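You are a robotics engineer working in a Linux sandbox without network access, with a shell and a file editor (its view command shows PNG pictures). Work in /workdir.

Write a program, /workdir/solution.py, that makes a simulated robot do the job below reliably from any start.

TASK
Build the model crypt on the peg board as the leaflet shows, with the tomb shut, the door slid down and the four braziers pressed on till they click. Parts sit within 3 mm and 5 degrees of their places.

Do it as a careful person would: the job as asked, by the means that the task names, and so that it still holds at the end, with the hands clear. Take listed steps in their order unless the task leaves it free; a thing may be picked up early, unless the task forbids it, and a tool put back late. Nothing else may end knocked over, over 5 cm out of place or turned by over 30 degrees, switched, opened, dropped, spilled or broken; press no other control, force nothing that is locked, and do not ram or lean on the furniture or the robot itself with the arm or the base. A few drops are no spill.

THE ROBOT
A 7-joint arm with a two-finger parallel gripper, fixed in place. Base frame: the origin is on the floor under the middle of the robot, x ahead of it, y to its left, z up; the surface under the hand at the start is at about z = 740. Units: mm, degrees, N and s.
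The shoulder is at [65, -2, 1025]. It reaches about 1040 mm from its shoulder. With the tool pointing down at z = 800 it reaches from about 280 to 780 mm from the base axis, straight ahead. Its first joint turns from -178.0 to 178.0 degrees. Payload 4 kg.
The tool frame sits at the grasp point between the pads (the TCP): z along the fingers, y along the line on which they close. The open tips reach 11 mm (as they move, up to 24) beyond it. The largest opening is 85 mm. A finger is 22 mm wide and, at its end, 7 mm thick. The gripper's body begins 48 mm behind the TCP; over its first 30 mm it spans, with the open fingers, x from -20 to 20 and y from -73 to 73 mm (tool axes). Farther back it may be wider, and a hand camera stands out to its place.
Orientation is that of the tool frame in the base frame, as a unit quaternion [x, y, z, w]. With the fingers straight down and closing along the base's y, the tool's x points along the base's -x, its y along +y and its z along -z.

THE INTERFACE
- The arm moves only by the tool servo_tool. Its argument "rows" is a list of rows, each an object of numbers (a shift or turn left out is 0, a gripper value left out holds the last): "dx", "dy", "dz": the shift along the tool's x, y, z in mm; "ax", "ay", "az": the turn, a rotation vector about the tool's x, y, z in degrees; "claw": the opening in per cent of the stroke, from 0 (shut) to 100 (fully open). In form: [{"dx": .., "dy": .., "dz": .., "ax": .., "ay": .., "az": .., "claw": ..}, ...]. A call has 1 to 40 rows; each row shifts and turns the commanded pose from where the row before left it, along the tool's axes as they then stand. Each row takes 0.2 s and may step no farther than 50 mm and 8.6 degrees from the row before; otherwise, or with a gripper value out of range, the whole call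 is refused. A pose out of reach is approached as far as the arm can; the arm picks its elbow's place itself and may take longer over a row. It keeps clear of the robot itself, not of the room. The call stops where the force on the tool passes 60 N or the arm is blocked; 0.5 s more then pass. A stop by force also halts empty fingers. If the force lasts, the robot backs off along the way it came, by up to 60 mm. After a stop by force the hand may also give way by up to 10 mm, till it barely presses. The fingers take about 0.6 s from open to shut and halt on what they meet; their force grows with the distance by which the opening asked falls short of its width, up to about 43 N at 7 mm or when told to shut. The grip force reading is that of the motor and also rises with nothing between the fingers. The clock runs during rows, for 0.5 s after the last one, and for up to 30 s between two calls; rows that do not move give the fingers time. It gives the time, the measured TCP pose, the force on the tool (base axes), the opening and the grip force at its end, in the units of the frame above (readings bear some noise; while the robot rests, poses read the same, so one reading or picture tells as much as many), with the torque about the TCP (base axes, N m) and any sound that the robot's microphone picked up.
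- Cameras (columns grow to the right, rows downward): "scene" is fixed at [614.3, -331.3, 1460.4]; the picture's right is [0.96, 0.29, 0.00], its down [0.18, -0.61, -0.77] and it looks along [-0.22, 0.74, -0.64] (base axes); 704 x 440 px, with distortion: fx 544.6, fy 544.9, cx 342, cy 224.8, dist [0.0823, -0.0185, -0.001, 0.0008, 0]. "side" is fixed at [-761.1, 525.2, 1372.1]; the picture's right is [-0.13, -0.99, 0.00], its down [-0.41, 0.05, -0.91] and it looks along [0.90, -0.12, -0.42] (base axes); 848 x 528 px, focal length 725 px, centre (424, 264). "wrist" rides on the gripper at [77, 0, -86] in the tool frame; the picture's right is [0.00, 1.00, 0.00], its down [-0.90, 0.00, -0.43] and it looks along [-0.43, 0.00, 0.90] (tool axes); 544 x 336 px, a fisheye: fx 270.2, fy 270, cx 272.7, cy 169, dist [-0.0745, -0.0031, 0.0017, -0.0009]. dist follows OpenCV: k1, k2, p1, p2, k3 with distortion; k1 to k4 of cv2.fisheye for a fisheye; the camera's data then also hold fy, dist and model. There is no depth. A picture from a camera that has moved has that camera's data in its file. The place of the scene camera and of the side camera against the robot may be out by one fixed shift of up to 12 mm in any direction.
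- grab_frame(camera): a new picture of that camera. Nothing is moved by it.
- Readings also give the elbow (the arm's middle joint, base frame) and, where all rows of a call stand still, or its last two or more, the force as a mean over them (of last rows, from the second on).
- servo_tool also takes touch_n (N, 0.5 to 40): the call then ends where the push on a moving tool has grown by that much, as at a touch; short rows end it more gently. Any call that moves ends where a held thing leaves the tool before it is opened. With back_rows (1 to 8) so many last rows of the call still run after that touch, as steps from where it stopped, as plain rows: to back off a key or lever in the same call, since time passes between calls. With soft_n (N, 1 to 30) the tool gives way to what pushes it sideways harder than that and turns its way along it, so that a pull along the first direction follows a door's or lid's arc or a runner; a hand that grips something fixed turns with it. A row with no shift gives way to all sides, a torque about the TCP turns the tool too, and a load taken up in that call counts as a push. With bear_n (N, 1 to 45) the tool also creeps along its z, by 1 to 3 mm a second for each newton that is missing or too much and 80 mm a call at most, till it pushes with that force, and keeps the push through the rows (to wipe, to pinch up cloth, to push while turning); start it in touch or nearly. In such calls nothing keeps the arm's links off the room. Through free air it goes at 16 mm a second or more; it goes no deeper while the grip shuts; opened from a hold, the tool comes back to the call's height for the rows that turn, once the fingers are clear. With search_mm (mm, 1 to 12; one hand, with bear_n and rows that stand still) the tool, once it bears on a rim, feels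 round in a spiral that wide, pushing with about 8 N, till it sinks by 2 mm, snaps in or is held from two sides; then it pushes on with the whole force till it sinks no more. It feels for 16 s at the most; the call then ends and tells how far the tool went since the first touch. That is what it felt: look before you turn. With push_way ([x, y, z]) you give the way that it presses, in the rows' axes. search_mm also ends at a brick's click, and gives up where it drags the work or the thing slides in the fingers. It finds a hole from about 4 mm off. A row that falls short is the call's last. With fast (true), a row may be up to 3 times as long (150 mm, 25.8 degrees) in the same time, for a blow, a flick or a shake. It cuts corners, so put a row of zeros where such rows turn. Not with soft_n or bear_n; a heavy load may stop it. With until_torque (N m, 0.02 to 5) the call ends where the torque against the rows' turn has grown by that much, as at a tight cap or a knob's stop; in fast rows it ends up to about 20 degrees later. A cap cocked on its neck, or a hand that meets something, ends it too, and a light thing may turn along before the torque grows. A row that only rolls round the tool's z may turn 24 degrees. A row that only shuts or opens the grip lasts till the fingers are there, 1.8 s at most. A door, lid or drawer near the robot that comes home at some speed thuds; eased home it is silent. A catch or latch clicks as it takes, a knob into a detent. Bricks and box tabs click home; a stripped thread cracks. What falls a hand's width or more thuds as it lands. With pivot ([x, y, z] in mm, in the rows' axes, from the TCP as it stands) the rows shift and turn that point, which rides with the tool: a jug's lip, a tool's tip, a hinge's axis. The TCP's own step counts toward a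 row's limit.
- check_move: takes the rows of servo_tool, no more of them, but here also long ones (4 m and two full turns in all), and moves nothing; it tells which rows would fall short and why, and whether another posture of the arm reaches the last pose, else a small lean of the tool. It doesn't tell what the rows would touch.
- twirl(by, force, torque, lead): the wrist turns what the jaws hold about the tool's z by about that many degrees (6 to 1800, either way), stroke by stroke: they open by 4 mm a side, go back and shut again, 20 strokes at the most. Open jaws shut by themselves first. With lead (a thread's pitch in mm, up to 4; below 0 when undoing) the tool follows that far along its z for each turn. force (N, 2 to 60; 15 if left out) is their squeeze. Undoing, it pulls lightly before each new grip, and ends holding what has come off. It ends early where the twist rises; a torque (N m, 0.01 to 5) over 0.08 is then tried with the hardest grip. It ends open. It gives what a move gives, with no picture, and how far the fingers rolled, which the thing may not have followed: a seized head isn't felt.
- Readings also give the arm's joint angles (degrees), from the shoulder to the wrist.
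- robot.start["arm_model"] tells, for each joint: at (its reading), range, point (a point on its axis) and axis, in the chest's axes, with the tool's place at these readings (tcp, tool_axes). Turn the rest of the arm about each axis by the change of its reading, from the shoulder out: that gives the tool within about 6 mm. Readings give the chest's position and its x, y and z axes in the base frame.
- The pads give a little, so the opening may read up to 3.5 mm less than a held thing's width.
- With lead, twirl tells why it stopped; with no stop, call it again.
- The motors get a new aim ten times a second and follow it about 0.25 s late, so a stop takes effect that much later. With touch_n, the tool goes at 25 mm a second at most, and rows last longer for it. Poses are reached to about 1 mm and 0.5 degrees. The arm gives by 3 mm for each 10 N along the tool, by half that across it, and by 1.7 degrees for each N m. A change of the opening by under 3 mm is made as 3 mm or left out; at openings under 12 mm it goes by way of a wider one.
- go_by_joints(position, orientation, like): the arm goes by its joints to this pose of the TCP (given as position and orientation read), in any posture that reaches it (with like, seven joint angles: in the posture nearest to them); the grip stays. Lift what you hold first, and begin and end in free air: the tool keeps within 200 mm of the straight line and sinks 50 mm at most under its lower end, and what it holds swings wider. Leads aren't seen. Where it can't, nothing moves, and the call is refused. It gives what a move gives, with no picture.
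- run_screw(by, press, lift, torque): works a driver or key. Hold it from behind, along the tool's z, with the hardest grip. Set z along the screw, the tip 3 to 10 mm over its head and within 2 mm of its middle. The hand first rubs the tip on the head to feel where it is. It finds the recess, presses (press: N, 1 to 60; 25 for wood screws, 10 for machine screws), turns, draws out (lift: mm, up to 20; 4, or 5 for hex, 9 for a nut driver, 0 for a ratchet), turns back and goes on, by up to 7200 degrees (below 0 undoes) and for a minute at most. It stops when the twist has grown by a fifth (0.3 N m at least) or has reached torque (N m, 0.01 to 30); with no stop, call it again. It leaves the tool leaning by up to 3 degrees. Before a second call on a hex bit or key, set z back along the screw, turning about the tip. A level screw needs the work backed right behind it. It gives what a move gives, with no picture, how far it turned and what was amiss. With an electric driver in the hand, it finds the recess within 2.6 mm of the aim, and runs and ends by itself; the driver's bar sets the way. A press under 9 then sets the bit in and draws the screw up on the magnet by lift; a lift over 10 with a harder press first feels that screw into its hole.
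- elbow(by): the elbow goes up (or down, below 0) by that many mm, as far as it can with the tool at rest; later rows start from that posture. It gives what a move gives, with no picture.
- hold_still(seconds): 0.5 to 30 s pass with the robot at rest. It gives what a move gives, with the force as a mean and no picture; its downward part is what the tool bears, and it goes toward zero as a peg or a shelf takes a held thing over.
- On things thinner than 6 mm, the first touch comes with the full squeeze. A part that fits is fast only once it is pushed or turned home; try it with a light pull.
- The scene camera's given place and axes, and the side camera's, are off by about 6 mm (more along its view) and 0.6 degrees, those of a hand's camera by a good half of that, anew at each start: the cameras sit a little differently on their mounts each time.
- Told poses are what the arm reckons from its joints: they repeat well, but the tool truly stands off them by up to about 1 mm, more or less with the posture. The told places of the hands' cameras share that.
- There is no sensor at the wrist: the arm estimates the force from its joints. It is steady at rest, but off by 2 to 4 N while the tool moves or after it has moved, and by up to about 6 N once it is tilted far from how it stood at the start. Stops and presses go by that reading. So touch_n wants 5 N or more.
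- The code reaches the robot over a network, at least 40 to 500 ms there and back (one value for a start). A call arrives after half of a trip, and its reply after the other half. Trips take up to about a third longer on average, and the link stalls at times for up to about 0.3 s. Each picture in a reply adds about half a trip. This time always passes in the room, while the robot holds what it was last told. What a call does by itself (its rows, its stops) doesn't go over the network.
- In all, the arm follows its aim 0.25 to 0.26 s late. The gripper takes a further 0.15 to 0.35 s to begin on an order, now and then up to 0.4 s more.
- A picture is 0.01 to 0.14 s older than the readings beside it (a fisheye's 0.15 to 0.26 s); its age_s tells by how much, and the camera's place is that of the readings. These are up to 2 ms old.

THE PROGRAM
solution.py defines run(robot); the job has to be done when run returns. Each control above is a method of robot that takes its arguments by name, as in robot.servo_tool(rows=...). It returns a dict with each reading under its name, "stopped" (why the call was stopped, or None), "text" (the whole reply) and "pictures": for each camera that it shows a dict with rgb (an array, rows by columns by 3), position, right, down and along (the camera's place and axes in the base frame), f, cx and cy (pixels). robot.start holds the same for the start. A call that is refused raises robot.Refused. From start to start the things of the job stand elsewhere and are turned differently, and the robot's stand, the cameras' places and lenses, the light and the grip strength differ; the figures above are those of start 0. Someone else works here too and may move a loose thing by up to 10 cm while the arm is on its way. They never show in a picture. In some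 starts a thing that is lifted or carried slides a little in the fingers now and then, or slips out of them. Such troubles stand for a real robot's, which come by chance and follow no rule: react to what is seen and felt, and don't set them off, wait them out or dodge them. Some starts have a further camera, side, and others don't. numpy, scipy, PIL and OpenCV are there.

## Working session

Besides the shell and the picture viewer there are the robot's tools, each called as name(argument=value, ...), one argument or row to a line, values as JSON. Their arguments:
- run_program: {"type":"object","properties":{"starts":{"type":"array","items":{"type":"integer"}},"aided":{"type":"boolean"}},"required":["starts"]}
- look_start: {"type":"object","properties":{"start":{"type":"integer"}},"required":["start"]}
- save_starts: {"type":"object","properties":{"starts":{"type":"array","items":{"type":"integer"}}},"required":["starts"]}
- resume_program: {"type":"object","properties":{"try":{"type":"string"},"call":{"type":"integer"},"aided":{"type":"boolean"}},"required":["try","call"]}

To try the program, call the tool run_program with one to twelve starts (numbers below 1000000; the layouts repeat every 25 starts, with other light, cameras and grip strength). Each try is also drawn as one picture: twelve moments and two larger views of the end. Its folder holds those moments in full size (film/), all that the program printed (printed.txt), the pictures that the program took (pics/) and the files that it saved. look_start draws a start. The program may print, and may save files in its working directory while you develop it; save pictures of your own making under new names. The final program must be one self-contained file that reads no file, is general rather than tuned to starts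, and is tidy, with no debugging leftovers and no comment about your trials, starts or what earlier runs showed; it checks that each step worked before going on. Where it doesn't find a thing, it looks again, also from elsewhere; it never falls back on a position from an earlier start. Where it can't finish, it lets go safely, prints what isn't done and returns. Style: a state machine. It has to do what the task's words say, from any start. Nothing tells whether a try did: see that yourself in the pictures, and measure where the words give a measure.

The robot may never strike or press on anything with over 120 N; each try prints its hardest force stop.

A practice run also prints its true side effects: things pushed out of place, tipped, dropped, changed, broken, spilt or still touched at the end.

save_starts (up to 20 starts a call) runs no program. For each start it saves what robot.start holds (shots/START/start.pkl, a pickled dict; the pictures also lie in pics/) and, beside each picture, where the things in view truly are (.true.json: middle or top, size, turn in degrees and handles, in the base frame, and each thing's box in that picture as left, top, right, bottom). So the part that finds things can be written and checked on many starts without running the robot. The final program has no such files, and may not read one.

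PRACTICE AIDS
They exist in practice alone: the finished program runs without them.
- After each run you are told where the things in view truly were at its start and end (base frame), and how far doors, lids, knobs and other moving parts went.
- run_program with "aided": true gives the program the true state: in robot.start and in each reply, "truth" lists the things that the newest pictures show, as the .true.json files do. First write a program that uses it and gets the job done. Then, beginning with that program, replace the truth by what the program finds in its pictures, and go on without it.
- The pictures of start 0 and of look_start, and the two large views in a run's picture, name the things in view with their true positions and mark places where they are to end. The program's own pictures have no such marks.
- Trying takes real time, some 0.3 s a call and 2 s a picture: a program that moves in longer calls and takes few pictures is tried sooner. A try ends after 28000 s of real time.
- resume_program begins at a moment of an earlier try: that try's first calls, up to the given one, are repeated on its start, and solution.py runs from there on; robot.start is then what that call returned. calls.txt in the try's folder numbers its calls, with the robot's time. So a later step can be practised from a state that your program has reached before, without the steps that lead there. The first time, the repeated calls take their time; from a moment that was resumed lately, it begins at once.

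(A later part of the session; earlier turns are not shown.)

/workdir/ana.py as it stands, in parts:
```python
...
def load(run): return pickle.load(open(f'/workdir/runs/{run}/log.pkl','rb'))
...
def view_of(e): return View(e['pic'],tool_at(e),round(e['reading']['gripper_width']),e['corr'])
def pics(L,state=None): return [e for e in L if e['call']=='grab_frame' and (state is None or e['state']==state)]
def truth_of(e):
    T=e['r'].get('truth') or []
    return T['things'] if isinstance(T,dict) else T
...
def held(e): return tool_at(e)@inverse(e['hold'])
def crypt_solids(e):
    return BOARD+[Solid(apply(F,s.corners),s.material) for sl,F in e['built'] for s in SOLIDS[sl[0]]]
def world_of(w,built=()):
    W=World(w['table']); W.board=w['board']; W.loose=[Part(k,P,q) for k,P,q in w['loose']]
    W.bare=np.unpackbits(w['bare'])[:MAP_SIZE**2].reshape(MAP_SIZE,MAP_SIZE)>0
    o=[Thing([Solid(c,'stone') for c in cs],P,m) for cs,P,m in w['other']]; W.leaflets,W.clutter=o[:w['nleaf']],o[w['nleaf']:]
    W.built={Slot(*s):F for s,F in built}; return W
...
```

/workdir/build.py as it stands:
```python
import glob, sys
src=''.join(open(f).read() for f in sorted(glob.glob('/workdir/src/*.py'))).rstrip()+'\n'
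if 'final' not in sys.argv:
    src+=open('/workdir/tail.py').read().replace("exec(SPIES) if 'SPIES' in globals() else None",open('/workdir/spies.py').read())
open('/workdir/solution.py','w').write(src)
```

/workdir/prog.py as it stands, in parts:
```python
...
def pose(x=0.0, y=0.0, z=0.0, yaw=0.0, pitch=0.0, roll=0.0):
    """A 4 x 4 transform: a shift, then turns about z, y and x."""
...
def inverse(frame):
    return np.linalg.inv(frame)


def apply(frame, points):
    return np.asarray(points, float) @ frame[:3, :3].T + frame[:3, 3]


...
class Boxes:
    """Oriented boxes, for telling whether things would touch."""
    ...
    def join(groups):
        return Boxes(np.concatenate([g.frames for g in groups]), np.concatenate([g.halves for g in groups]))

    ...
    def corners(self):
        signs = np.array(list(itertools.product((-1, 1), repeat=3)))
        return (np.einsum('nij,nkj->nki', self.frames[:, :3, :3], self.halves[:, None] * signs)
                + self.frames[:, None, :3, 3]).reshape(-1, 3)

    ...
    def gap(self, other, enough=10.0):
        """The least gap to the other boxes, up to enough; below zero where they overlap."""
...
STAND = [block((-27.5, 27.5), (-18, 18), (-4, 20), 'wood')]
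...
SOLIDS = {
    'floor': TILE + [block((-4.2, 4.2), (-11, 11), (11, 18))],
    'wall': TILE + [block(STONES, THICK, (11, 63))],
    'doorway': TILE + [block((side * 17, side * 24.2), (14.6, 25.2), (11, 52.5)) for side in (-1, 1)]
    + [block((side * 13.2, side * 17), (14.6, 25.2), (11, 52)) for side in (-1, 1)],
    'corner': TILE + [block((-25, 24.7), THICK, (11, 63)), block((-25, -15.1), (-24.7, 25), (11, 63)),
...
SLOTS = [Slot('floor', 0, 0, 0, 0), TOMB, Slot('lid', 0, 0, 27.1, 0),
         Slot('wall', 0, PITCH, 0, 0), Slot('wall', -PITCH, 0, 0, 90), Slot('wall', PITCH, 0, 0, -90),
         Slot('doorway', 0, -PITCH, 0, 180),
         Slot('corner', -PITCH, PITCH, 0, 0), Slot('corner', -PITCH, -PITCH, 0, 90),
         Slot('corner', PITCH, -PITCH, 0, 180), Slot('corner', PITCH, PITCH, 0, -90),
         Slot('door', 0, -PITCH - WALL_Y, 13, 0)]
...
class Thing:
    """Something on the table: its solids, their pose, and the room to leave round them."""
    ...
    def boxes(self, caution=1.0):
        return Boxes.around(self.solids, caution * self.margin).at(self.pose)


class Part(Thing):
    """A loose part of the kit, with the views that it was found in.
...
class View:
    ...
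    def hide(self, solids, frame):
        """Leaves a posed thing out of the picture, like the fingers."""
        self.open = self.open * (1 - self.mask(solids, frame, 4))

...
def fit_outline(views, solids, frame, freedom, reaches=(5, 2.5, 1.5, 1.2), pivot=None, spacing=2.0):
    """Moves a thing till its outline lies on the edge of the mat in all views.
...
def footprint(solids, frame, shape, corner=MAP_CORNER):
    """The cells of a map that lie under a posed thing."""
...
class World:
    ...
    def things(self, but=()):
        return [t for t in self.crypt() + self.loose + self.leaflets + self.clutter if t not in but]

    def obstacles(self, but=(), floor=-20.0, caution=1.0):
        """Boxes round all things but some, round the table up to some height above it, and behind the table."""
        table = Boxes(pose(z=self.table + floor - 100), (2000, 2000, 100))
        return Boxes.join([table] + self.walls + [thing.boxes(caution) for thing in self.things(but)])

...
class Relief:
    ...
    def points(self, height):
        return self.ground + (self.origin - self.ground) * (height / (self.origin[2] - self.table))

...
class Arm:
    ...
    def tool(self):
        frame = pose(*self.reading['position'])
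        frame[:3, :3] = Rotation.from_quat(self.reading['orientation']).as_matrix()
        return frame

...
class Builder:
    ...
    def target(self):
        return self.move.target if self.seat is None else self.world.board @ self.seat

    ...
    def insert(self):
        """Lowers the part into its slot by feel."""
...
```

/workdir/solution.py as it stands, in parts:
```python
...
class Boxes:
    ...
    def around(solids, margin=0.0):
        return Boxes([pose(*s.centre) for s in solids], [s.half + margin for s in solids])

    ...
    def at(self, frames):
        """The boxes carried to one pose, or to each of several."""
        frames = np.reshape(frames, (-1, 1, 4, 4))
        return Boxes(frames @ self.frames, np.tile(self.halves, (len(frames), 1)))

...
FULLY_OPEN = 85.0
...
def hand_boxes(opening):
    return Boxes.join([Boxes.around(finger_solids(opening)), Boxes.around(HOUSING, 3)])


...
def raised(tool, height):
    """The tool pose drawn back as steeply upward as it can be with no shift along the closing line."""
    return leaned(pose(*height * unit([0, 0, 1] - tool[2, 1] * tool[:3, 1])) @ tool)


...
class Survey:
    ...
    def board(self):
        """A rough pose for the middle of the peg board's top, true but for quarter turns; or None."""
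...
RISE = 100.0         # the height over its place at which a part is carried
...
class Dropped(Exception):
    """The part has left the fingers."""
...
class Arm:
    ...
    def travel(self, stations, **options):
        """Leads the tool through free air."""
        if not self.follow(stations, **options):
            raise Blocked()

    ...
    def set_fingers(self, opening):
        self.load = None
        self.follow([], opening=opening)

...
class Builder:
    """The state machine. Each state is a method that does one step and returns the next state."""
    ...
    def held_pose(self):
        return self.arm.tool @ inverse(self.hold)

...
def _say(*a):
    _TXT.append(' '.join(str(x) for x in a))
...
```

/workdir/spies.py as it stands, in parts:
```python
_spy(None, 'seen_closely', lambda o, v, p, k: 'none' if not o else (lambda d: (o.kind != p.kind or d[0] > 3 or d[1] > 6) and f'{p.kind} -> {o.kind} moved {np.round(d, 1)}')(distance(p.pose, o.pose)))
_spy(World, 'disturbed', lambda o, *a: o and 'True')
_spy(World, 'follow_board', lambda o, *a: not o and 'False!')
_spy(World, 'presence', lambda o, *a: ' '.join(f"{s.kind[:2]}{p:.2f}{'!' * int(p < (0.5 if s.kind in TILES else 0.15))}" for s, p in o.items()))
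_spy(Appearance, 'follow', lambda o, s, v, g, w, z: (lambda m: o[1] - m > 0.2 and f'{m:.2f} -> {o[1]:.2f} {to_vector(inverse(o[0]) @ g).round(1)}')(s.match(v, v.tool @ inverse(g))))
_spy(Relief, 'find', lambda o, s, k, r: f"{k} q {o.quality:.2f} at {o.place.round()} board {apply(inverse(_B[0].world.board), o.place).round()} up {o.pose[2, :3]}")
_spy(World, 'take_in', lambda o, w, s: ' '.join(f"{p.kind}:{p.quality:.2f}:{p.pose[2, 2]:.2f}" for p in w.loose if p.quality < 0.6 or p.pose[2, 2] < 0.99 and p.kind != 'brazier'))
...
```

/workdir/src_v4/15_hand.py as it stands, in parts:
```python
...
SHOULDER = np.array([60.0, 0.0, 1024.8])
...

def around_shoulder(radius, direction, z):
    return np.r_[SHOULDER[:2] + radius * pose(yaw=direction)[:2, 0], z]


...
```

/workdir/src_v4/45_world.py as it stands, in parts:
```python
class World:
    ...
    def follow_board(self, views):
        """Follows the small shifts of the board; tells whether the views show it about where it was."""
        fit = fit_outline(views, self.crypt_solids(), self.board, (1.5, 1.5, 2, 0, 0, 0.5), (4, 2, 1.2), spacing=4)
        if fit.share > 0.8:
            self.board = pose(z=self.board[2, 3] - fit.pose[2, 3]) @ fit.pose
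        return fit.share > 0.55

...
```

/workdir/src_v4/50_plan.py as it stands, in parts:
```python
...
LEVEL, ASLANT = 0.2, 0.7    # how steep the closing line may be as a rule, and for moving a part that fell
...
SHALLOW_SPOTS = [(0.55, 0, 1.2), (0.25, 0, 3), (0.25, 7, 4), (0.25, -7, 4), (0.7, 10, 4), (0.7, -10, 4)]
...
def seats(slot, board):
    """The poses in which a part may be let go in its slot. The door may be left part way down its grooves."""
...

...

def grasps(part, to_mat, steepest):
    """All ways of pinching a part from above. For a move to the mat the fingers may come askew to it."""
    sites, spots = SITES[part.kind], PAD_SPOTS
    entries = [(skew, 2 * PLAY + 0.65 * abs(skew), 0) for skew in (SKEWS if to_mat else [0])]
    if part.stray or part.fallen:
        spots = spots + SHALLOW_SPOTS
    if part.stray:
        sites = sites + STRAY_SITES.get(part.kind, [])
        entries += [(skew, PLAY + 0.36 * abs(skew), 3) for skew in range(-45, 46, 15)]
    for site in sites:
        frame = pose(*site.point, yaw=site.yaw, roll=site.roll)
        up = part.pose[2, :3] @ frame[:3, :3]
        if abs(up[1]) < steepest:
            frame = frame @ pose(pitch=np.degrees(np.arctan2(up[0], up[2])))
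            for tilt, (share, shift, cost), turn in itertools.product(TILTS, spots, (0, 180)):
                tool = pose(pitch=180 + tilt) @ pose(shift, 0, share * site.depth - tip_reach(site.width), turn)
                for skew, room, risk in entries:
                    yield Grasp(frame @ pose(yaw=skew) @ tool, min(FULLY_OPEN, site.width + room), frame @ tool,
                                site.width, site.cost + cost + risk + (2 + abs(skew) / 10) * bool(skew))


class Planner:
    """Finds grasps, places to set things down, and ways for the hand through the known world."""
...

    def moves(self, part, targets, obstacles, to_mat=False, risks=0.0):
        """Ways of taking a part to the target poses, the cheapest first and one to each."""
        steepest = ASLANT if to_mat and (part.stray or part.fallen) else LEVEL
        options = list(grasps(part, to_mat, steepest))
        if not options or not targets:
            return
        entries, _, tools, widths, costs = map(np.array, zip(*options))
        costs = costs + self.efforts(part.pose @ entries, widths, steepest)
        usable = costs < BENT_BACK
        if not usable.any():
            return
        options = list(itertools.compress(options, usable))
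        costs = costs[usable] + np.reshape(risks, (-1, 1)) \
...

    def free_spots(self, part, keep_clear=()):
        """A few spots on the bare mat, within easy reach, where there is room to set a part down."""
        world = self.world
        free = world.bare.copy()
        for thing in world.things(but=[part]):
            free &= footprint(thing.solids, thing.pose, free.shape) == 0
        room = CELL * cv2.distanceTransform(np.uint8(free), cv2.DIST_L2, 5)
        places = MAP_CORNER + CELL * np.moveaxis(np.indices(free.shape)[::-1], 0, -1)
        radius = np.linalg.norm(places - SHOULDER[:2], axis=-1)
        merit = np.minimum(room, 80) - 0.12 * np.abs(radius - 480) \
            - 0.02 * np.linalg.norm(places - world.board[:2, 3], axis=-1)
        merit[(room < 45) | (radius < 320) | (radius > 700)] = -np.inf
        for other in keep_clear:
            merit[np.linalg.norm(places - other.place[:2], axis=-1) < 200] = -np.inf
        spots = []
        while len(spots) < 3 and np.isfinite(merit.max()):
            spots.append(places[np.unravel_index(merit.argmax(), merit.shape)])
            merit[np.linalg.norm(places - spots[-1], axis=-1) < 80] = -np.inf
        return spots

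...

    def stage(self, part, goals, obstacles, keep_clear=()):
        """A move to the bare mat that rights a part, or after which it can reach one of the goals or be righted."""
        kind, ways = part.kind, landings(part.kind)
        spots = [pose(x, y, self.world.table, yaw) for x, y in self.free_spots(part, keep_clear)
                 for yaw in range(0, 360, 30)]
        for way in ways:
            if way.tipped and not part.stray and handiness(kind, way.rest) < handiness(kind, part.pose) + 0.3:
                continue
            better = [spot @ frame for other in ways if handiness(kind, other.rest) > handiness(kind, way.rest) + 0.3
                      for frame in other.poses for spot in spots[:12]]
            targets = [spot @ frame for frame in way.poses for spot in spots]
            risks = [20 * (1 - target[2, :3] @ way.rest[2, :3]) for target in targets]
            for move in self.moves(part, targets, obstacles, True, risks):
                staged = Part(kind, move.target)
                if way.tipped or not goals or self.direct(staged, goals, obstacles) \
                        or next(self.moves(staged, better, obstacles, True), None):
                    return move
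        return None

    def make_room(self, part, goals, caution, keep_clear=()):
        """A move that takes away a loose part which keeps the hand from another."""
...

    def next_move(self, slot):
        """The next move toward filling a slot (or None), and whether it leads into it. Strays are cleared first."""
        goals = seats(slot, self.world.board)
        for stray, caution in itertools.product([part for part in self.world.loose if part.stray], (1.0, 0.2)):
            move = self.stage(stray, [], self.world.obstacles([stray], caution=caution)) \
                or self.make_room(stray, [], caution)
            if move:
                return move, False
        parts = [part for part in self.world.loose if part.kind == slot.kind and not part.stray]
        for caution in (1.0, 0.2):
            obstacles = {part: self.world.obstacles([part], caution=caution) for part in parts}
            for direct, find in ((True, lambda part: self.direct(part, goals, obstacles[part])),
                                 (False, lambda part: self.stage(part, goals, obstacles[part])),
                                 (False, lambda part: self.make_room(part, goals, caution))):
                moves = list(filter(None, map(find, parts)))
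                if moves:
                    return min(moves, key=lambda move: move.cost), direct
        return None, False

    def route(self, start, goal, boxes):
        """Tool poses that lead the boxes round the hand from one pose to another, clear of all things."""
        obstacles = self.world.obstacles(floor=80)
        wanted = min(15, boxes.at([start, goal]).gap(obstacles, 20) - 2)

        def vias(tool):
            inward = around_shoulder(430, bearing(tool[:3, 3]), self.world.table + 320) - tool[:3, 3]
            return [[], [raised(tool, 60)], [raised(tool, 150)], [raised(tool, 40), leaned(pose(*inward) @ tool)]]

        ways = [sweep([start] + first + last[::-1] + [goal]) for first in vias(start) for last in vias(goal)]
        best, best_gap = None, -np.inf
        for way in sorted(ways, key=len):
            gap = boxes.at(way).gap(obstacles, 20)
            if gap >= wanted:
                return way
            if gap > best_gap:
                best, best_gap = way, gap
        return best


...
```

```bash
cd /workdir && python - <<'E'
def sub(path,a,b,n=1):
    s=open(path).read(); assert s.count(a)>=1,(path,a); open(path,'w').write(s.replace(a,b,n))
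f='src/50_plan.py'
sub(f,'''    def free_spots(self, part, keep_clear=()):
        """A few spots on the bare mat, within easy reach, where there is room to set a part down."""''','''    def free_spots(self, part, keep_clear=(), count=3):
        """Spots on the bare mat where there is room to set a part down: within easy reach, or nearer than it is."""''')
sub(f,"merit[(room < 45) | (radius < 320) | (radius > 700)] = -np.inf","merit[(room < 42) | (radius < 320) | (radius > max(700, reach(part.place) - 50))] = -np.inf")
sub(f,"        radius = np.linalg.norm(places - SHOULDER[:2], axis=-1)\n","        radius = reach(places)\n")
sub(f,"while len(spots) < 3 and","while len(spots) < count and")
sub(f,"merit[np.linalg.norm(places - spots[-1], axis=-1) < 80] = -np.inf","merit[np.linalg.norm(places - spots[-1], axis=-1) < 70] = -np.inf")
sub(f,"def stage(self, part, goals, obstacles, keep_clear=()):","def stage(self, part, goals, obstacles, keep_clear=(), choices=3):")
sub(f,"for x, y in self.free_spots(part, keep_clear)\n","for x, y in self.free_spots(part, keep_clear, choices)\n")
sub(f,"            risks = [20 * (1 - target[2, :3] @ way.rest[2, :3]) for target in targets]\n","            risks = [20 * (1 - target[2, :3] @ way.rest[2, :3]) + max(reach(target[:3, 3]) - 650, 0) / 50\n                     for target in targets]\n")
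sub(f,"""                                 (False, lambda part: self.make_room(part, goals, caution))):
""","""                                 (False, lambda part: self.make_room(part, goals, caution)),
                                 (False, lambda part: self.stage(part, [], obstacles[part], choices=24))):
""")
sub('src/15_hand.py','''def around_shoulder(''','''def reach(points):
    """How far out from the shoulder a point lies, or each of many."""
    return np.linalg.norm(points[..., :2] - SHOULDER[:2], axis=-1)


def around_shoulder(''')
E
grep -n "reach" src/*.py | grep -v '"""' | head -30
```

```text
src/00_head.py:84:        reach = -(self.planes[:, :3] @ origin + self.planes[:, 3]) / slope
src/00_head.py:85:        enter = np.where(slope < 0, reach, 0).max(1)
src/00_head.py:86:        leave = np.where(slope > 0, reach, np.inf).min(1)
src/15_hand.py:25:def reach(points):
src/15_hand.py:34:def tip_reach(opening):
src/15_hand.py:42:    face, tip = opening / 2, tip_reach(opening)
src/20_view.py:121:    def mat_edges(self, pixels, normals, reach):
src/20_view.py:123:        offsets = np.arange(-2 * np.ceil(reach) - 6, 2 * np.ceil(reach) + 7) / 2
src/20_view.py:145:def fit_outline(views, solids, frame, freedom, reaches=(5, 2.5, 1.5, 1.2), pivot=None, spacing=2.0):
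src/20_view.py:155:    for reach in reaches:
src/20_view.py:160:            offsets, clear = view.mat_edges(pixels, normals, max(reach * scale, 1.5))
src/20_view.py:175:            weights = 0.5 / (1 + (miss / max(0.6, 0.4 * reach)) ** 2)
src/35_track.py:34:        pads = pose(z=tip_reach(opening) - 8, pitch=np.degrees(np.arctan2(down[0], down[2])))
src/47_stray.py:78:        solids, corners, reach, area = SOLIDS[kind], corners_of(kind), int(size_of(kind)), area_of(kind)
src/47_stray.py:79:        rows, columns = (index[max(centre[0] - reach, 0):centre[0] + reach:step,
src/47_stray.py:80:                               max(centre[1] - reach, 0):centre[1] + reach:step].ravel()
src/50_plan.py:86:                tool = pose(pitch=180 + tilt) @ pose(shift, 0, share * site.depth - tip_reach(site.width), turn)
src/50_plan.py:174:        radius = reach(places)
src/50_plan.py:177:        merit[(room < 42) | (radius < 320) | (radius > max(700, reach(part.place) - 50))] = -np.inf
src/50_plan.py:203:            risks = [20 * (1 - target[2, :3] @ way.rest[2, :3]) + max(reach(target[:3, 3]) - 650, 0) / 50
src/60_arm.py:115:    def feel_round(self, reach, force):
src/60_arm.py:117:        self.follow([], bear_n=force, search_mm=reach, push_way=(-self.tool[2, :3]).tolist())
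```

```bash
cd /workdir && sed -i 's/def reach(points)/def remoteness(points)/' src/15_hand.py && sed -i -E 's/\breach\((places|part\.place|target)/remoteness(\1/' src/50_plan.py && cat > /tmp/mkw.py <<'E'
import sys; sys.path.insert(0,'/workdir')
from ana import *
D={}
for d in sorted(glob.glob('/workdir/runs/0[12]*_start*'),reverse=True):
    k=int(d.split('start')[-1])%25
    if k in D or not os.path.exists(d+'/log.pkl') or d.split('/')[-1]<'013' or d.split('/')[-1][:3] in('015','019','020'): continue
    L=load(d.split('/')[-1]); w=[x for x in L if x['call']=='world']
    if w and len(w[0]['world']['loose'])==16 and 'nleaf' in w[0]['world']: D[k]=w[0]['world']
print(sorted(D)); pickle.dump(D,open('/workdir/worlds25.pkl','wb'))
E
python /tmp/mkw.py; cat > /tmp/m1.py <<'E'
# the part that is being fetched gets moved by up to 100 mm; can the planner still finish the slot?
import sys; sys.path.insert(0,'/workdir')
from ana import *
D=pickle.load(open('/workdir/worlds25.pkl','rb')); half=int(sys.argv[1]); N=int(sys.argv[2])
def finish(W,P,slot):
    out=[]
    for n in range(8):
        m,direct=P.next_move(slot)
        if m is None: return out+['NONE'],None
        W.loose.remove(m.part)
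        if m.part.in_stand: W.clutter=W.clutter+[Thing(STAND,m.part.pose,2.5)]
        out.append(m)
        if direct: return out,inverse(W.board)@m.target
        W.loose.append(Part(m.part.kind,m.target))
    return out+['LOOP'],None
for k in sorted(D)[half::2]:
    W=world_of(D[k]); P=Planner(W); rng=np.random.default_rng(k+1000*N); bad=[]; n=0; t=time.time(); most=0
    for slot in SLOTS:
        loose,clutter=list(W.loose),list(W.clutter); moves,seat=finish(W,P,slot); after=(W.loose,W.clutter)
        if seat is None: bad.append(f'BASE {slot.kind}'); break
        part=[m.part for m in moves if m.part in loose][-1]
        for _ in range(N if remoteness(part.place)<760 and remoteness(part.place)>360 else 3*N):
            for _ in range(50):
                c=part.place; a=rng.uniform(0,360); F=pose(*(rng.uniform(50,100)*pose(yaw=a)[:2,0]))@pose(*c[:2],0,rng.uniform(-25,25))@pose(*-c[:2])@part.pose
                q=Part(part.kind,F); W.loose,W.clutter=[p for p in loose if p is not part],list(clutter)
                fp=footprint(q.solids,q.pose,W.bare.shape)>0
                if W.bare[fp].all() and q.boxes(0).gap(Boxes.join([t.boxes(0) for t in W.things()]))>4: break
            else: continue
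            W.loose.append(q); mv,s=finish(W,P,slot); n+=1; most=max(most,len(mv))
            if s is None:
                near=min(W.things([q]),key=lambda t:q.boxes(0).gap(t.boxes(0),50))
                bad.append(f'{part.kind} r{remoteness(q.place):.0f} gap{q.boxes(0).gap(near.boxes(0),50):.0f}:{getattr(near,"kind","leaf" if near in W.leaflets else "clut" if near in W.clutter else "crypt")} {len(mv)}{mv[-1]}')
                pickle.dump((k,slot,[(p.kind,p.pose) for p in loose if p is not part]+[(q.kind,q.pose)],dict(W.built),clutter),open(f'/tmp/bad_{k}_{len(bad)}.pkl','wb'))
        W.loose,W.clutter=after; W.built[slot]=seat
    print(k,n,'most',most,'%.0fs'%(time.time()-t),*bad,sep=' | ',flush=True)
E
python -c "import dev"; rm -f /tmp/bad_*; (python /tmp/m1.py 0 2 > /tmp/o0 2>&1 & sleep 2; python /tmp/m1.py 1 2 > /tmp/o1 2>&1; wait); cat /tmp/o0 /tmp/o1 | sort -V
```

```text
[0, 1, 2, 3, 4, 5, 6, 8, 9, 10, 11, 12, 13, 14, 15, 16, 18, 19, 20, 21, 22, 23, 24]
0 | 52 | most | 2 | 63s | corner r845 gap10:leaf 1NONE
1 | 40 | most | 2 | 43s | floor r907 gap19:leaf 1NONE | floor r899 gap15:leaf 1NONE | brazier r449 gap14:clut 1NONE
2 | 40 | most | 2 | 22s
3 | 44 | most | 2 | 32s
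4 | 36 | most | 2 | 33s
5 | 40 | most | 2 | 24s
6 | 40 | most | 3 | 44s | lid r886 gap10:leaf 1NONE
8 | 48 | most | 2 | 53s | brazier r384 gap6:crypt 1NONE
9 | 36 | most | 2 | 21s
10 | 40 | most | 2 | 29s
11 | 40 | most | 3 | 31s | floor r957 gap50:leaf 1NONE
12 | 44 | most | 2 | 63s | wall r961 gap28:leaf 1NONE | wall r918 gap8:leaf 1NONE | wall r987 gap49:leaf 1NONE | wall r958 gap27:leaf 1NONE | wall r961 gap18:leaf 1NONE | wall r903 gap13:leaf 1NONE
13 | 40 | most | 2 | 32s
14 | 32 | most | 2 | 24s
15 | 40 | most | 3 | 32s
16 | 44 | most | 2 | 20s
18 | 40 | most | 2 | 27s | wall r843 gap15:leaf 1NONE
19 | 40 | most | 2 | 21s | brazier r728 gap21:crypt 1NONE
20 | 40 | most | 2 | 25s | doorway r957 gap31:leaf 1NONE
21 | 40 | most | 2 | 32s
22 | 40 | most | 2 | 19s | tomb r876 gap13:leaf 1NONE
23 | 40 | most | 2 | 47s | corner r868 gap30:leaf 1NONE | brazier r713 gap5:leaf 1NONE
24 | 44 | most | 2 | 19s
```

```bash
cd /workdir && cat > /tmp/m2.py <<'E'
import sys; sys.path.insert(0,'/workdir')
from ana import *
D=pickle.load(open('/workdir/worlds25.pkl','rb'))
for f in sorted(glob.glob('/tmp/bad_*.pkl')):
    k,slot,loose,built,clutter=pickle.load(open(f,'rb')); W=world_of(D[k]); W.built=built; W.clutter=clutter; W.loose=[Part(a,b) for a,b in loose]; P=Planner(W); q=W.loose[-1]; o=[]
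    m,_=P.next_move(slot); o.append('plain' if m else '-')
    q.stray=True
    for c in (1,0.2,0):
        m=P.stage(q,[],W.obstacles([q],caution=c),choices=24); o.append(f'c{m.cost:.0f}' if m else '-')
    m=P.stage(q,[],W.obstacles([q]+W.leaflets),choices=24); o.append('noleaf '+(f'c{m.cost:.0f}' if m else '-'))
    lf=min(W.leaflets,key=lambda t:q.boxes(0).gap(t.boxes(0),300)); b=apply(inverse(lf.pose@pose(pitch=-27)),q.place); ys=lf.solids[0].corners[:,1]
    print(f[9:-4],q.kind,'r%.0f'%remoteness(q.place),*o,'| behind %.0f beside %.0f'%(b[0],max(b[1]-ys.max(),ys.min()-b[1])),flush=True)
E
python /tmp/m2.py
```

```text
0_1 corner r845 - - - - noleaf c2 | behind 120 beside 27
11_1 floor r957 - c26 c24 c24 noleaf c17 | behind 15 beside 83
12_1 wall r961 - - - - noleaf c12 | behind 148 beside 53
12_2 wall r918 - - - - noleaf c10 | behind 108 beside 37
12_3 wall r987 - - - - noleaf c18 | behind 163 beside 80
12_4 wall r958 - - - - noleaf c10 | behind 141 beside 58
12_5 wall r961 - - - - noleaf c12 | behind 150 beside 45
12_6 wall r903 - - - - noleaf c8 | behind 89 beside 40
18_1 wall r843 - - c18 c17 noleaf c4 | behind 85 beside 42
19_1 brazier r728 - c6 c6 c6 noleaf c6 | behind -74 beside -183
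1_1 floor r907 - - - - noleaf c14 | behind 51 beside 50
1_2 floor r899 - - - - noleaf c11 | behind 42 beside 49
Still running in the background as job /tmp/bash_jobs.1000/d6b8ff9f9954 (pid 24777).
```

```bash
cd /workdir && kill -- -$(cat /tmp/bash_jobs.1000/d6b8ff9f9954/pid) 2>/dev/null; tail -8 /tmp/bash_jobs.1000/d6b8ff9f9954/stdout; grep -nE "insert|press|search_mm|follow" runs/022_start36/log.txt | cut -c1-150 | sed -n 1,200p | grep -vE "press -> RELEASE" | cut -d: -f2- | sed -E 's/ \([0-9.]+s\) j3 -?[0-9]+//' | head -5; grep -vE "approach|grip ->|release|carry ->" runs/022_start36/log.txt | sed -E 's/ \([0-9.]+s\) j3 -?[0-9]+//; s/ +/ /g' | cut -c1-140 | sed -n 8,120p
```

```text
12_6 wall r903 - - - - noleaf c8 | behind 89 beside 40
18_1 wall r843 - - c18 c17 noleaf c4 | behind 85 beside 42
19_1 brazier r728 - c6 c6 c6 noleaf c6 | behind -74 beside -183
1_1 floor r907 - - - - noleaf c14 | behind 51 beside 50
1_2 floor r899 - - - - noleaf c11 | behind 42 beside 49
1_3 brazier r449 - c6 c6 c6 noleaf c6 | behind -358 beside 37
20_1 doorway r957 - - c18 c18 noleaf c10 | behind 123 beside 76
22_1 tomb r876 - - - - noleaf c4 | behind 106 beside 31
      77 {'search_mm', 'bear_n'} [-4.   0.4 -0.2  0.1 -0.4  0. ] F [-1. -2.  6.] w 50.8 r 2: sank 
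77 t193 insert -> PRESS 
      95 {'search_mm', 'bear_n'} [ 2.3 -0.1 -0.3 -0.1  1.3  0.3] F [ 0. -2.  7.] w 41.9 r 2: sank 
95 t233 insert -> PRESS 
110 t264 insert -> PRESS 
63 t148 set_down -> CHOOSE 
63 t148 choose -> APPROACH 0 floor direct cost 4.8 w 50.8 tilt 0 at [560. 92. 748.]
 ~ seen_closely floor -> floor moved [7.1 2.6]
65 t155 choose -> APPROACH 0 floor direct cost 4.8 w 50.8 tilt 0 at [560. 85. 748.]
 75 {'touch_n'} [-0.1 1.1 2.7 -0.1 0.1 0. ] F [ 0. -2. -2.] w 50.8 r 8: touch 
 77 {'search_mm', 'bear_n'} [-4. 0.4 -0.2 0.1 -0.4 0. ] F [-1. -2. 6.] w 50.8 r 2: sank 
77 t193 insert -> PRESS 
77 t193 press -> RELEASE 
81 t197 choose -> APPROACH 1 tomb direct cost 2.9 w 42 tilt 15 at [448. 658. 749.]
 93 {'touch_n'} [ 0.1 0.4 3.5 0.1 -0.4 -0.1] F [ 0. -2. -1.] w 41.9 r 8: touch 
 95 {'search_mm', 'bear_n'} [ 2.3 -0.1 -0.3 -0.1 1.3 0.3] F [ 0. -2. 7.] w 41.9 r 2: sank 
95 t233 insert -> PRESS 
95 t233 press -> RELEASE 
99 t237 choose -> APPROACH 2 lid direct cost 3.6 w 26 tilt 8 at [649. 63. 747.]
 110 {'touch_n'} [ 0. -0.3 0.7 -0.1 0. 0.2] F [ 1. -1. -0.] w 26.1 r 9: touch 
110 t264 insert -> PRESS 
110 t264 press -> RELEASE 
114 t268 choose -> APPROACH 3 wall direct cost 0.0 w 11 tilt 0 at [506. 405. 756.]
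 128 {'touch_n'} [-0.3 0.3 2.9 0. 0.1 0. ] F [-0. -1. -2.] w 10.9 r 8: touch 
 130 {'search_mm', 'bear_n'} [-2.7 0.4 0.8 -1.6 0.2 2.1] F [-0. -1. 6.] w 10.9 
130 t315 insert -> PRESS 
130 t315 press -> RELEASE 
134 t319 choose -> APPROACH 4 wall direct cost 0.0 w 11 tilt 0 at [551. 493. 756.]
 148 {'touch_n'} [-0.1 -0.5 6.9 -0.1 0.1 -0.1] F [ 0. 0. -1.] w 10.9 r 6: touch 
 ~ follow 0.54 -> 0.91 [-0.2 0.2 3.4 0. 0.4 0. ]
 150 {'search_mm', 'bear_n'} [ 0.5 0.9 0.2 -2.3 0.4 0.1] F [-0. -1. 6.] w 10.9 r 2: sank 
150 t356 insert -> PRESS 
150 t356 press -> RELEASE 
154 t360 choose -> APPROACH 5 wall direct cost 2.6 w 50 tilt 8 at [523. 260. 756.]
 168 {'touch_n'} [ 0.1 0.1 0.4 -0.3 -0. -0.1] F [ 1. -1. 0.] w 50.8 r 10: touch 
168 t393 insert -> PRESS 
168 t393 press -> RELEASE 
172 t397 choose -> APPROACH 6 doorway direct cost 1.0 w 50 tilt 15 at [814. 89. 763.]
 184 {'touch_n'} [-0.1 -0.4 -0.2 -0. 0.1 0.1] F [ 0. -1. -1.] w 50.8 r 16: touch 
184 t426 insert -> PRESS 
184 t426 press -> RELEASE 
188 t429 choose -> APPROACH 7 corner direct cost 1.3 w 11 tilt 0 at [497. 183. 772.]
 200 {'touch_n'} [-0.2 -0.2 0.4 -0.1 0. -0.1] F [ 0. -1. 0.] w 10.9 r 10: touch 
200 t460 insert -> PRESS 
200 t460 press -> RELEASE 
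204 t464 choose -> APPROACH 8 corner direct cost 1.1 w 11 tilt 0 at [706. -4. 772.]
 216 {'touch_n'} [ 0.6 0.3 0.1 0. -0. 0.2] F [ 1. -2. 2.] w 10.9 r 8: touch 
216 t491 insert -> PRESS 
216 t491 press -> RELEASE 
220 t495 choose -> APPROACH 9 corner direct cost 2.0 w 11 tilt 7 at [433. 507. 772.]
 226 [ 100.5 -335.3 86.8 0. 0.9 58.6] F [-0. -1. 1.] w 0.0 r 7: the held thing left the tool 
226 grip RAISED Dropped ['grip:1891', 'rise_from:1711', 'travel:1581', 'follow:1574', 'take:1557'] 
228 t511 recover -> SURVEY 
 ~ take_in corner:0.59:1.00 brazier:0.51:0.10 brazier:0.49:0.10 brazier:0.50:0.10 brazier:0.36:0.10 corner:0.60:1.00
255 t546 survey -> CHOOSE board [662.66 332.49 754.06] 45.46 loose 7 missing {}
255 t546 choose -> INSPECT 9 corner direct cost 5.7 w 11 tilt 38 at [443. 474. 772.]
 ~ presence fl0.77 to0.75 li0.64 wa0.81 wa0.82 wa0.83 do0.77 co0.75 co0.73
267 t597 inspect -> CHOOSE 
267 t597 choose -> APPROACH 9 corner STAGE cost 5.7 w 11 tilt 38 at [443. 474. 772.]
 279 {'touch_n'} F [ 2. -2. 2.] w 10.9 r 9: touch 
281 t665 set_down -> SURVEY 
 ~ take_in corner:0.59:1.00 brazier:0.52:0.10 brazier:0.48:0.10 brazier:0.52:0.10 brazier:0.40:0.10 corner:0.60:-0.00
308 t701 survey -> CHOOSE board [662.87 332.12 754.06] 45.45 loose 7 missing {}
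308 t701 choose -> APPROACH 9 corner direct cost 1.9 w 11 tilt 7 at [641. 166. 772.]
 323 {'touch_n'} [ 0.8 -0.7 -0.1 0.1 -0.1 0.1] F [ 2. -2. -0.] w 10.9 r 10: touch 
323 t743 insert -> PRESS 
323 t743 press -> RELEASE 
327 t747 choose -> APPROACH 10 corner STAGE cost 5.7 w 11 tilt 52 at [631. 47. 756.]
 337 {'touch_n'} F [-2. -2. -1.] w 10.9 r 9: touch 
339 t782 set_down -> CHOOSE 
339 t782 choose -> APPROACH 10 corner direct cost 1.8 w 11 tilt 0 at [629. 54. 772.]
 351 {'touch_n'} [-0.5 -0.6 2.1 -0.4 0.1 0.2] F [ 1. -2. -2.] w 10.9 r 8: touch 
351 t808 insert -> PRESS 
351 t808 press -> RELEASE 
355 t812 choose -> APPROACH 11 door direct cost 2.3 w 11 tilt 0 at [426. 367. 768.]
 368 {'touch_n'} [-0.2 0.4 0.2 0.1 -0.1 -0.2] F [-1. -2. -0.] w 10.9 r 38: touch 
368 t845 insert -> PRESS 
 369 {'touch_n'} [-0.3 0.6 0.2 0.1 -0.1 -0.2] F [-0. -1. 0.] w 10.9 r 8: touch 
369 t848 press -> RELEASE 
373 t852 choose -> APPROACH 12 brazier direct cost 8.2 w 18 tilt 30 at [356. 407. 749.]
 384 {'touch_n'} [-0.4 -0.7 6.5 0. -0.2 -0.1] F [ 1. -3. 2.] w 18.5 r 8: touch 
 386 {'search_mm', 'bear_n'} [-0.3 -1. 6.8 -0.1 -0.5 1.3] F [ 0. -2. 8.] w 18.5 
387 t901 insert -> CARRY 
 393 {'touch_n'} [-0.7 -0.2 6.8 0.1 0.1 0. ] F [ 1. -2. 2.] w 18.5 r 7: touch 
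 395 {'search_mm', 'bear_n'} [ 3.1 0.6 1.2 0.1 -1.6 0.2] F [ 0. -4. 8.] w 18.5 r 2: sank 
395 t918 insert -> PRESS 
 396 {'touch_n'} [ 3.1 0.3 0.7 -0.1 -2.7 0.5] F [ 1. -2. 4.] w 18.5 r 12: touch 
 400 {'touch_n'} [ 0.1 0.5 0.3 -0.1 -0.4 0.3] F [-1. -3. 3.] w 18.5 r 12: touch snap
400 t928 press -> RELEASE 
404 t932 choose -> APPROACH 13 brazier direct cost 9.4 w 18 tilt 30 at [458. 304. 749.]
 418 {'touch_n'} [ 0.1 -0.1 5.9 0. -0.3 -0.1] F [ 2. -2. 2.] w 18.2 r 7: touch 
 420 {'search_mm', 'bear_n'} [-1.7 -8.3 4.9 0.3 -1.8 1.1] F [-0. -3. 8.] w 18.2 
421 t985 insert -> CARRY 
 428 {'touch_n'} [0.5 0. 0.1 0.3 0.1 0.1] F [-0. -3. 2.] w 18.2 r 11: touch 
428 t998 insert -> PRESS 
 429 {'touch_n'} [ 0.6 0. 0.1 -0.3 -0.3 0.4] F [-0. -4. 4.] w 18.2 r 11: touch 
 434 {'touch_n'} [ 0.4 0.2 0.5 -0.2 -0.6 0.2] F [ 0. -3. 2.] w 18.2 r 12: touch snap
434 t1009 press -> RELEASE 
438 t1013 choose -> APPROACH 14 brazier STAGE cost 0.0 w 18 tilt 0 at [447. 228. 749.]
 452 {'touch_n'} F [-0. -2. 0.] w 18.2 r 9: touch 
454 t1050 set_down -> CHOOSE 
454 t1050 choose -> APPROACH 14 brazier direct cost 7.2 w 18 tilt 45 at [514. 164. 749.]
 467 {'touch_n'} [ 0.4 -0.4 7.9 -0. -0.3 -0. ] F [ 2. -3. 2.] w 18.5 r 8: touch 
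 469 {'search_mm', 'bear_n'} [ 5.3 0.3 2.6 -0.7 -0.9 -0.5] F [ 1. -3. 8.] w 18.5 r 2: sank 
469 t1086 insert -> PRESS 
 470 {'touch_n'} [ 8.5 -2.4 0.7 -1.1 -2.1 -0.4] F [-0. -2. 15.] w 18.5 snap
470 t1089 press -> RELEASE 
474 t1093 choose -> APPROACH 15 brazier STAGE cost 0.2 w 18 tilt 0 at [773. 17. 749.]
 487 {'touch_n'} F [ 0. -2. -2.] w 18.2 r 10: touch 
489 t1126 set_down -> CHOOSE 
489 t1126 choose -> APPROACH 15 brazier direct cost 7.8 w 18 tilt 45 at [514. 164. 749.]
 ~ seen_closely brazier -> brazier moved [8.2 0.9]
491 t1133 choose -> APPROACH 15 brazier direct cost 7.8 w 18 tilt 30 at [522. 162. 749.]
 501 {'touch_n'} [ 0. 1.1 0.7 0. -0.3 0.3] F [ 0. -2. 2.] w 18.2 r 12: touch 
501 t1158 insert -> PRESS 
 502 {'touch_n'} [ 0.5 0.6 0.8 -0.1 -1. 0.2] F [-1. -4. 4.] w 18.2 r 12: touch 
 506 {'touch_n'} [ 2.4 -1. -0.2 -0.4 -1.3 0.1] F [-3. -4. 20.] w 18.2 snap
506 t1169 press -> RELEASE 
```

```bash
cd /workdir && python - <<'E'
def sub(path,a,b,n=1):
    s=open(path).read(); assert s.count(a)>=1,(path,a); open(path,'w').write(s.replace(a,b,n))
f='src/50_plan.py'
sub(f,'''def grasps(part, to_mat, steepest):
    """All ways of pinching a part from above. For a move to the mat the fingers may come askew to it."""''','''def grasps(part, to_mat, steepest, any_hold):
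    """All ways of pinching a part from above. For a move to the mat the fingers may come askew to it."""''')
sub(f,"""    if part.stray or part.fallen:
        spots = spots + SHALLOW_SPOTS
    if part.stray:
""","""    if any_hold or part.fallen:
        spots = spots + SHALLOW_SPOTS
    if any_hold:
""")
sub(f,'''    def moves(self, part, targets, obstacles, to_mat=False, risks=0.0):
        """Ways of taking a part to the target poses, the cheapest first and one to each."""
        steepest = ASLANT if to_mat and (part.stray or part.fallen) else LEVEL
        options = list(grasps(part, to_mat, steepest))
''','''    def moves(self, part, targets, obstacles, to_mat=False, risks=0.0, any_hold=False):
        """Ways of taking a part to the target poses, the cheapest first and one to each."""
        steepest = ASLANT if any_hold or to_mat and part.fallen else LEVEL
        options = list(grasps(part, to_mat, steepest, any_hold))
''')
sub(f,"def stage(self, part, goals, obstacles, keep_clear=(), choices=3):","def stage(self, part, goals, obstacles, keep_clear=(), last_resort=False):")
sub(f,"self.free_spots(part, keep_clear, choices)","self.free_spots(part, keep_clear, 20 if last_resort else 3)")
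sub(f,"for move in self.moves(part, targets, obstacles, True, risks):","for move in self.moves(part, targets, obstacles, True, risks, part.stray or last_resort):")
s=open(f).read(); a=s.index('    def next_move('); b=s.index('    def route(')
s=s[:a]+'''    def next_move(self, slot):
        """The next move toward filling a slot (or None), and whether it leads into it. Strays are cleared first."""
        world, goals = self.world, seats(slot, self.world.board)

        def straight_in(part, caution):
            return self.direct(part, goals, world.obstacles([part], caution=caution))

        def by_the_mat(part, caution):
            return self.stage(part, [] if part.stray else goals, world.obstacles([part], caution=caution))

        def after_another(part, caution):
            return self.make_room(part, [] if part.stray else goals, caution)

        def anyhow(part, caution):
            return self.stage(part, [], world.obstacles([part], caution=caution), last_resort=True)

        strays = [part for part in world.loose if part.stray]
        fitting = [part for part in world.loose if part.kind == slot.kind and not part.stray]
        ways = list(itertools.product((1.0, 0.2), (straight_in, by_the_mat, after_another))) + [(0.2, anyhow)]
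        for parts, (caution, way) in itertools.product((strays, fitting), ways):
            moves = list(filter(None, (way(part, caution) for part in parts)))
            if moves:
                return min(moves, key=lambda move: move.cost), way is straight_in
        return None, False

'''+s[b:]
open(f,'w').write(s)
E
cat > /tmp/m3.py <<'E'
import sys; sys.path.insert(0,'/workdir')
from ana import *
D=pickle.load(open('/workdir/worlds25.pkl','rb'))
W=world_of(pickle.load(open('/tmp/w26.pkl','rb'))); t=time.time(); m,d=Planner(W).next_move(SLOTS[0]); print(m and (m.cost,m.target[:2,3],remoteness(m.target[:3,3])),time.time()-t)
for f in ['11_1','18_1','19_1','1_3','12_1']:
    k,slot,loose,built,clutter=pickle.load(open(f'/tmp/bad_{f}.pkl','rb')); W=world_of(D[k]); W.built=built; W.clutter=clutter; W.loose=[Part(a,b) for a,b in loose]; P=Planner(W); q=W.loose[-1]
    t=time.time(); m,_=P.next_move(slot); print(f,m and (round(m.cost),m.grasp.width,m.grasp.opening,(m.part.pose@m.grasp.entry)[2,1:3]),'%.0fs'%(time.time()-t),flush=True)
E
timeout 500 python /tmp/m3.py; cat > /tmp/b1.py <<'E'
import sys; sys.path.insert(0,'/workdir')
from ana import *
for run in sys.argv[1:]:
    L=load(run); first=None
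    for e in pics(L,'carry'):
        if e['seat'] is None: continue
        v=view_of(e)
        if v.tool[2,2]>-0.94: continue
        v.hide(SOLIDS[e['kind']],held(e)); S=crypt_solids(e); tb=[t for t in truth_of(e) if t['name']=='peg board']
        c=lambda F: apply(F,[0,-6,0])[:2]-tb[0]['centre'][:2] if tb else None
        a=fit_outline([v],S,e['board'],(1.5,1.5,2,0,0,0.5),(4,2,1.2),spacing=4); b=fit_outline([v],S,e['board'],(3,3,2,0,0,1),(7,4,2,1.2),spacing=4)
        print(run[-7:],e['n'],e['kind'],'was',c(e['board']).round(1),'| %.2f'%a.share,c(a.pose).round(1),'| %.2f'%b.share,c(b.pose).round(1))
E
python /tmp/b1.py 022_start36
```

```text
(np.float64(17.22081606564216), array([770., 214.]), np.float64(741.549728608945)) 0.6975560188293457
11_1 (24, 50.8, 73.0, array([ 0.  , -0.61])) 2s
18_1 (18, 50, 81.5, array([ 0.  , -0.61])) 7s
19_1 (6, 29, 41.0, array([ 0.1 , -0.99])) 3s
1_3 (6, 29, 41.0, array([ 0.1 , -0.99])) 5s
12_1 None 5s
start36 73 floor was [ 0.9 -1.2] | 1.00 [ 0.8 -1.2] | 1.00 [ 0.8 -1.2]
start36 89 tomb was [2.8 1.8] | 0.99 [0.6 0.2] | 0.99 [0.6 0.1]
start36 108 lid was [0.6 1.2] | 1.00 [ 0.5 -0.5] | 1.00 [ 0.5 -0.6]
start36 125 wall was [ 0.5 -0.5] | 0.93 [0.4 0. ] | 0.93 [0.4 0. ]
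start36 145 wall was [1.4 0. ] | 0.97 [ 0.6 -0.9] | 0.97 [ 0.6 -0.9]
start36 165 wall was [0.6 0.1] | 1.00 [-0.1 -0.1] | 1.00 [-0.1 -0.1]
start36 180 doorway was [-0.1 -0.1] | 1.00 [ 1.2 -0. ] | 1.00 [ 1.2 -0.1]
start36 197 corner was [ 1.2 -0. ] | 0.89 [ 1.1 -0.1] | 0.89 [ 1.1 -0.1]
start36 212 corner was [ 1.1 -0.1] | 0.98 [ 1.4 -0.4] | 0.98 [ 1.4 -0.4]
start36 318 corner was [ 1.1 -0.1] | 0.99 [ 1.2 -0. ] | 0.99 [ 1.3 -0. ]
start36 348 corner was [ 1.2 -0. ] | 0.99 [ 1.4 -0.1] | 0.99 [ 1.4 -0.1]
start36 365 door was [ 1.5 -0.2] | 0.97 [1.2 0.4] | 0.97 [1.2 0.4]
```

```bash
cd /workdir && sed -i 's/self.board, (1.5, 1.5, 2, 0, 0, 0.5), (4, 2, 1.2), spacing=4)/self.board, (3, 3, 2, 0, 0, 1), (7, 4, 2, 1.2), spacing=4)/' src/45_world.py && grep -H -B1 "RAISED Dropped" runs/0{13,14,16,17,18,21,22}_*/log.txt | grep -E "left the tool|RAISED" | grep -v "_exp" | sed -E 's/runs.//; s/.log.txt//; s/ +/ /g' | cut -c1-170; echo; grep -c "~ follow" runs/0{14,16,17,22}_*/log.txt | grep -v ":0" | sed -E 's/runs.//; s/.log.txt//' | tr '\n' ' '
```

```text
014_start1-54 grip RAISED Blocked ['grip:1428', 'rise_from:1324', 'travel:1226'] 
014_start1:55 recover RAISED Dropped ['recover:1485', 'follow:1218', 'take:1201'] 
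014_start1-99 grip RAISED Blocked ['grip:1428', 'rise_from:1324', 'travel:1226'] 
014_start1:100 recover RAISED Dropped ['recover:1485', 'follow:1218', 'take:1201'] 
014_start1- 174 [ 149.8 -100.2 86.1 0.1 -0. -5.1] F [1. 1. 3.] w 0.0 r 5: the held thing left the tool thud
014_start1:174 carry RAISED Dropped ['carry:1435', 'go_to:1319', 'travel:1225', 'follow:1218', 'take:1201'] 
014_start1- 337 [ -26.2 -138.2 96. -0.2 0.1 -7.5] F [ 2. -1. 1.] w 0.0 r 6: the held thing left the tool thud
014_start1:337 carry RAISED Dropped ['carry:1435', 'go_to:1319', 'travel:1225', 'follow:1218', 'take:1201'] 
014_start1- 481 [13.6 31.2 88.1 13.2 3.5 -5.4] F [ 0. -1. 3.] w 0.0 r 19: the held thing left the tool thud
014_start1:481 carry RAISED Dropped ['carry:1435', 'go_to:1319', 'travel:1225', 'follow:1218', 'take:1201'] 
014_start1- 546 F [1. 1. 2.] w 0.0 r 5: the held thing left the tool thud
014_start1:546 carry RAISED Dropped ['carry:1435', 'go_to:1319', 'travel:1225', 'follow:1218', 'take:1201'] 
014_start3- 216 [-114.9 -131.1 85.5 0.1 0. -2.5] F [ 0. -2. -0.] w 0.0 r 7: the held thing left the tool 
014_start3:216 grip RAISED Dropped ['grip:1428', 'rise_from:1324', 'travel:1225', 'follow:1218', 'take:1201'] 
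017_start12- 45 [ 288.1 -127.8 85.4 0.4 -0. -152.2] F [0. 0. 1.] w 33.6 r 8: the held thing left the tool 
017_start12:45 grip RAISED Dropped ['grip:1549', 'rise_from:1417', 'travel:1298', 'follow:1291', 'take:1274'] 
017_start12- 458 {'touch_n'} F [ 1. -1. 2.] w 0.0 r 14: the held thing left the tool 
017_start12:458 set_down RAISED Dropped ['set_down:1623', 'come_down:1422', 'follow:1291', 'take:1274'] 
021_start1- 135 F [0. 1. 2.] w 26.8 r 5: the held thing left the tool 
021_start1:135 grip RAISED Dropped ['grip:1791', 'rise_from:1624', 'travel:1495', 'follow:1488', 'take:1471'] 
021_start1- 526 [ 214.9 -313.2 72.2 0.3 -0.1 -177.3] F [0. 1. 3.] w 0.0 r 6: the held thing left the tool 
021_start1:526 grip RAISED Dropped ['grip:1791', 'rise_from:1624', 'travel:1495', 'follow:1488', 'take:1471'] 
021_start1- 591 [-131.5 -310. 49.5 0. -0.4 -17.5] F [1. 1. 1.] w 0.0 r 5: the held thing left the tool 
021_start1:591 grip RAISED Dropped ['grip:1791', 'rise_from:1624', 'travel:1495', 'follow:1488', 'take:1471'] 
021_start1- 639 [-135. -314.6 77.2 -0. 0.1 -17. ] F [ 0. -1. 2.] w 0.0 r 6: the held thing left the tool 
021_start1:639 grip RAISED Dropped ['grip:1791', 'rise_from:1624', 'travel:1495', 'follow:1488', 'take:1471'] 
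021_start1- 702 [ 266.2 -211.7 42.6 0. 0.1 -12.9] F [ 1. -1. 2.] w 0.0 r 5: the held thing left the tool 
021_start1:702 grip RAISED Dropped ['grip:1791', 'rise_from:1624', 'travel:1495', 'follow:1488', 'take:1471'] 
021_start1- 1344 F [1. 0. 2.] w 0.0 r 4: the held thing left the tool 
021_start1:1344 recover RAISED Dropped ['recover:1881', 'follow:1488', 'take:1471'] 
021_start1- 1465 {'touch_n'} F [ 1. -1. 4.] w 0.0 r 10: the held thing left the tool 
021_start1:1465 set_down RAISED Dropped ['set_down:1865', 'come_down:1629', 'follow:1488', 'take:1471'] 
021_start3- 348 F [ 2. -4. -0.] w 0.0 r 22: the held thing left the tool thud
021_start3:348 carry RAISED Dropped ['carry:1796', 'go_to:1619', 'travel:1495', 'follow:1488', 'take:1471'] 
022_start27- 169 [ 109.1 -213.4 70.4 -0.1 -0. 101.9] F [-1. -0. 1.] w 0.0 r 6: the held thing left the tool 
022_start27:169 grip RAISED Dropped ['grip:1891', 'rise_from:1711', 'travel:1581', 'follow:1574', 'take:1557'] 
022_start27- 266 [-69.2 143.5 86.4 -0.1 0.2 87.9] F [-0. -1. 2.] w 0.0 r 8: the held thing left the tool 
022_start27:266 grip RAISED Dropped ['grip:1891', 'rise_from:1711', 'travel:1581', 'follow:1574', 'take:1557'] 
022_start36- 226 [ 100.5 -335.3 86.8 0. 0.9 58.6] F [-0. -1. 1.] w 0.0 r 7: the held thing left the tool 
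022_start36:226 grip RAISED Dropped ['grip:1891', 'rise_from:1711', 'travel:1581', 'follow:1574', 'take:1557'] 
022_start49- 44 [-100. -177.8 37.7 0.1 -0.4 172.9] F [ 0. -1. -0.] w 16.4 r 5: the held thing left the tool 
022_start49:44 grip RAISED Dropped ['grip:1891', 'rise_from:1711', 'travel:1581', 'follow:1574', 'take:1557'] 

014_start1:2 014_start10:3 014_start3:1 014_start4:2 014_start6:4 014_start7:6 017_start12:1 017_start17:2 022_start27:2 022_start30:2 022_start36:1 022_start45:2 022_start47:1 022_start48:1 022_start49:3 grep: runs/016_*/log.txt: No such file or directory
grep: runs/016_*/log.txt: No such file or directory
```

```bash
cd /workdir && cat > exp_slip.py <<'E'

# ---- practice experiment: open the fingers on the way, then carry on as after a slip
_carry = Builder.carry
_plan = []
def _exp(self):
    x = self.world.board[0, 3]
    if not _plan:
        r0 = np.random.default_rng(int(x) // 8 + SEED)
        _plan.extend([int(r0.choice(c)) for c in GROUPS] + [99])
    if self.seat is None or SLOTS.index(self.slot) not in _plan:
        return _carry(self)
    _plan.remove(SLOTS.index(self.slot))
    rng = np.random.default_rng(int(x) + self.arm.robot.n)
    share = rng.choice([0, rng.uniform(0, 1)], p=[1 - ON_THE_WAY, ON_THE_WAY])
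    boxes = Boxes.join([hand_boxes(self.move.grasp.width), Boxes.around(SOLIDS[self.move.part.kind]).at(inverse(self.hold))])
    way = self.planner.route(self.arm.tool, raised(self.target() @ self.hold, RISE), boxes)
    way = way[:int(share * len(way))]
    if way: self.arm.travel(way)
    self.arm.travel([self.arm.aim @ pose(pitch=rng.uniform(-15, 15))])
    _say('!!! FALL', self.slot.kind, apply(inverse(self.world.board), self.held_pose()[:3, 3]).round())
    self.arm.set_fingers(FULLY_OPEN)
    raise Dropped()
Builder.carry = _exp
E
python build.py; printf 'SEED = 1\nON_THE_WAY = 0.5\nGROUPS = [(0, 1, 2), (3, 4, 5, 6), (7, 8, 9, 10), (11,)]\n' >> solution.py; cat exp_slip.py >> solution.py; python -c "import solution"
```

```text
(no output)
```

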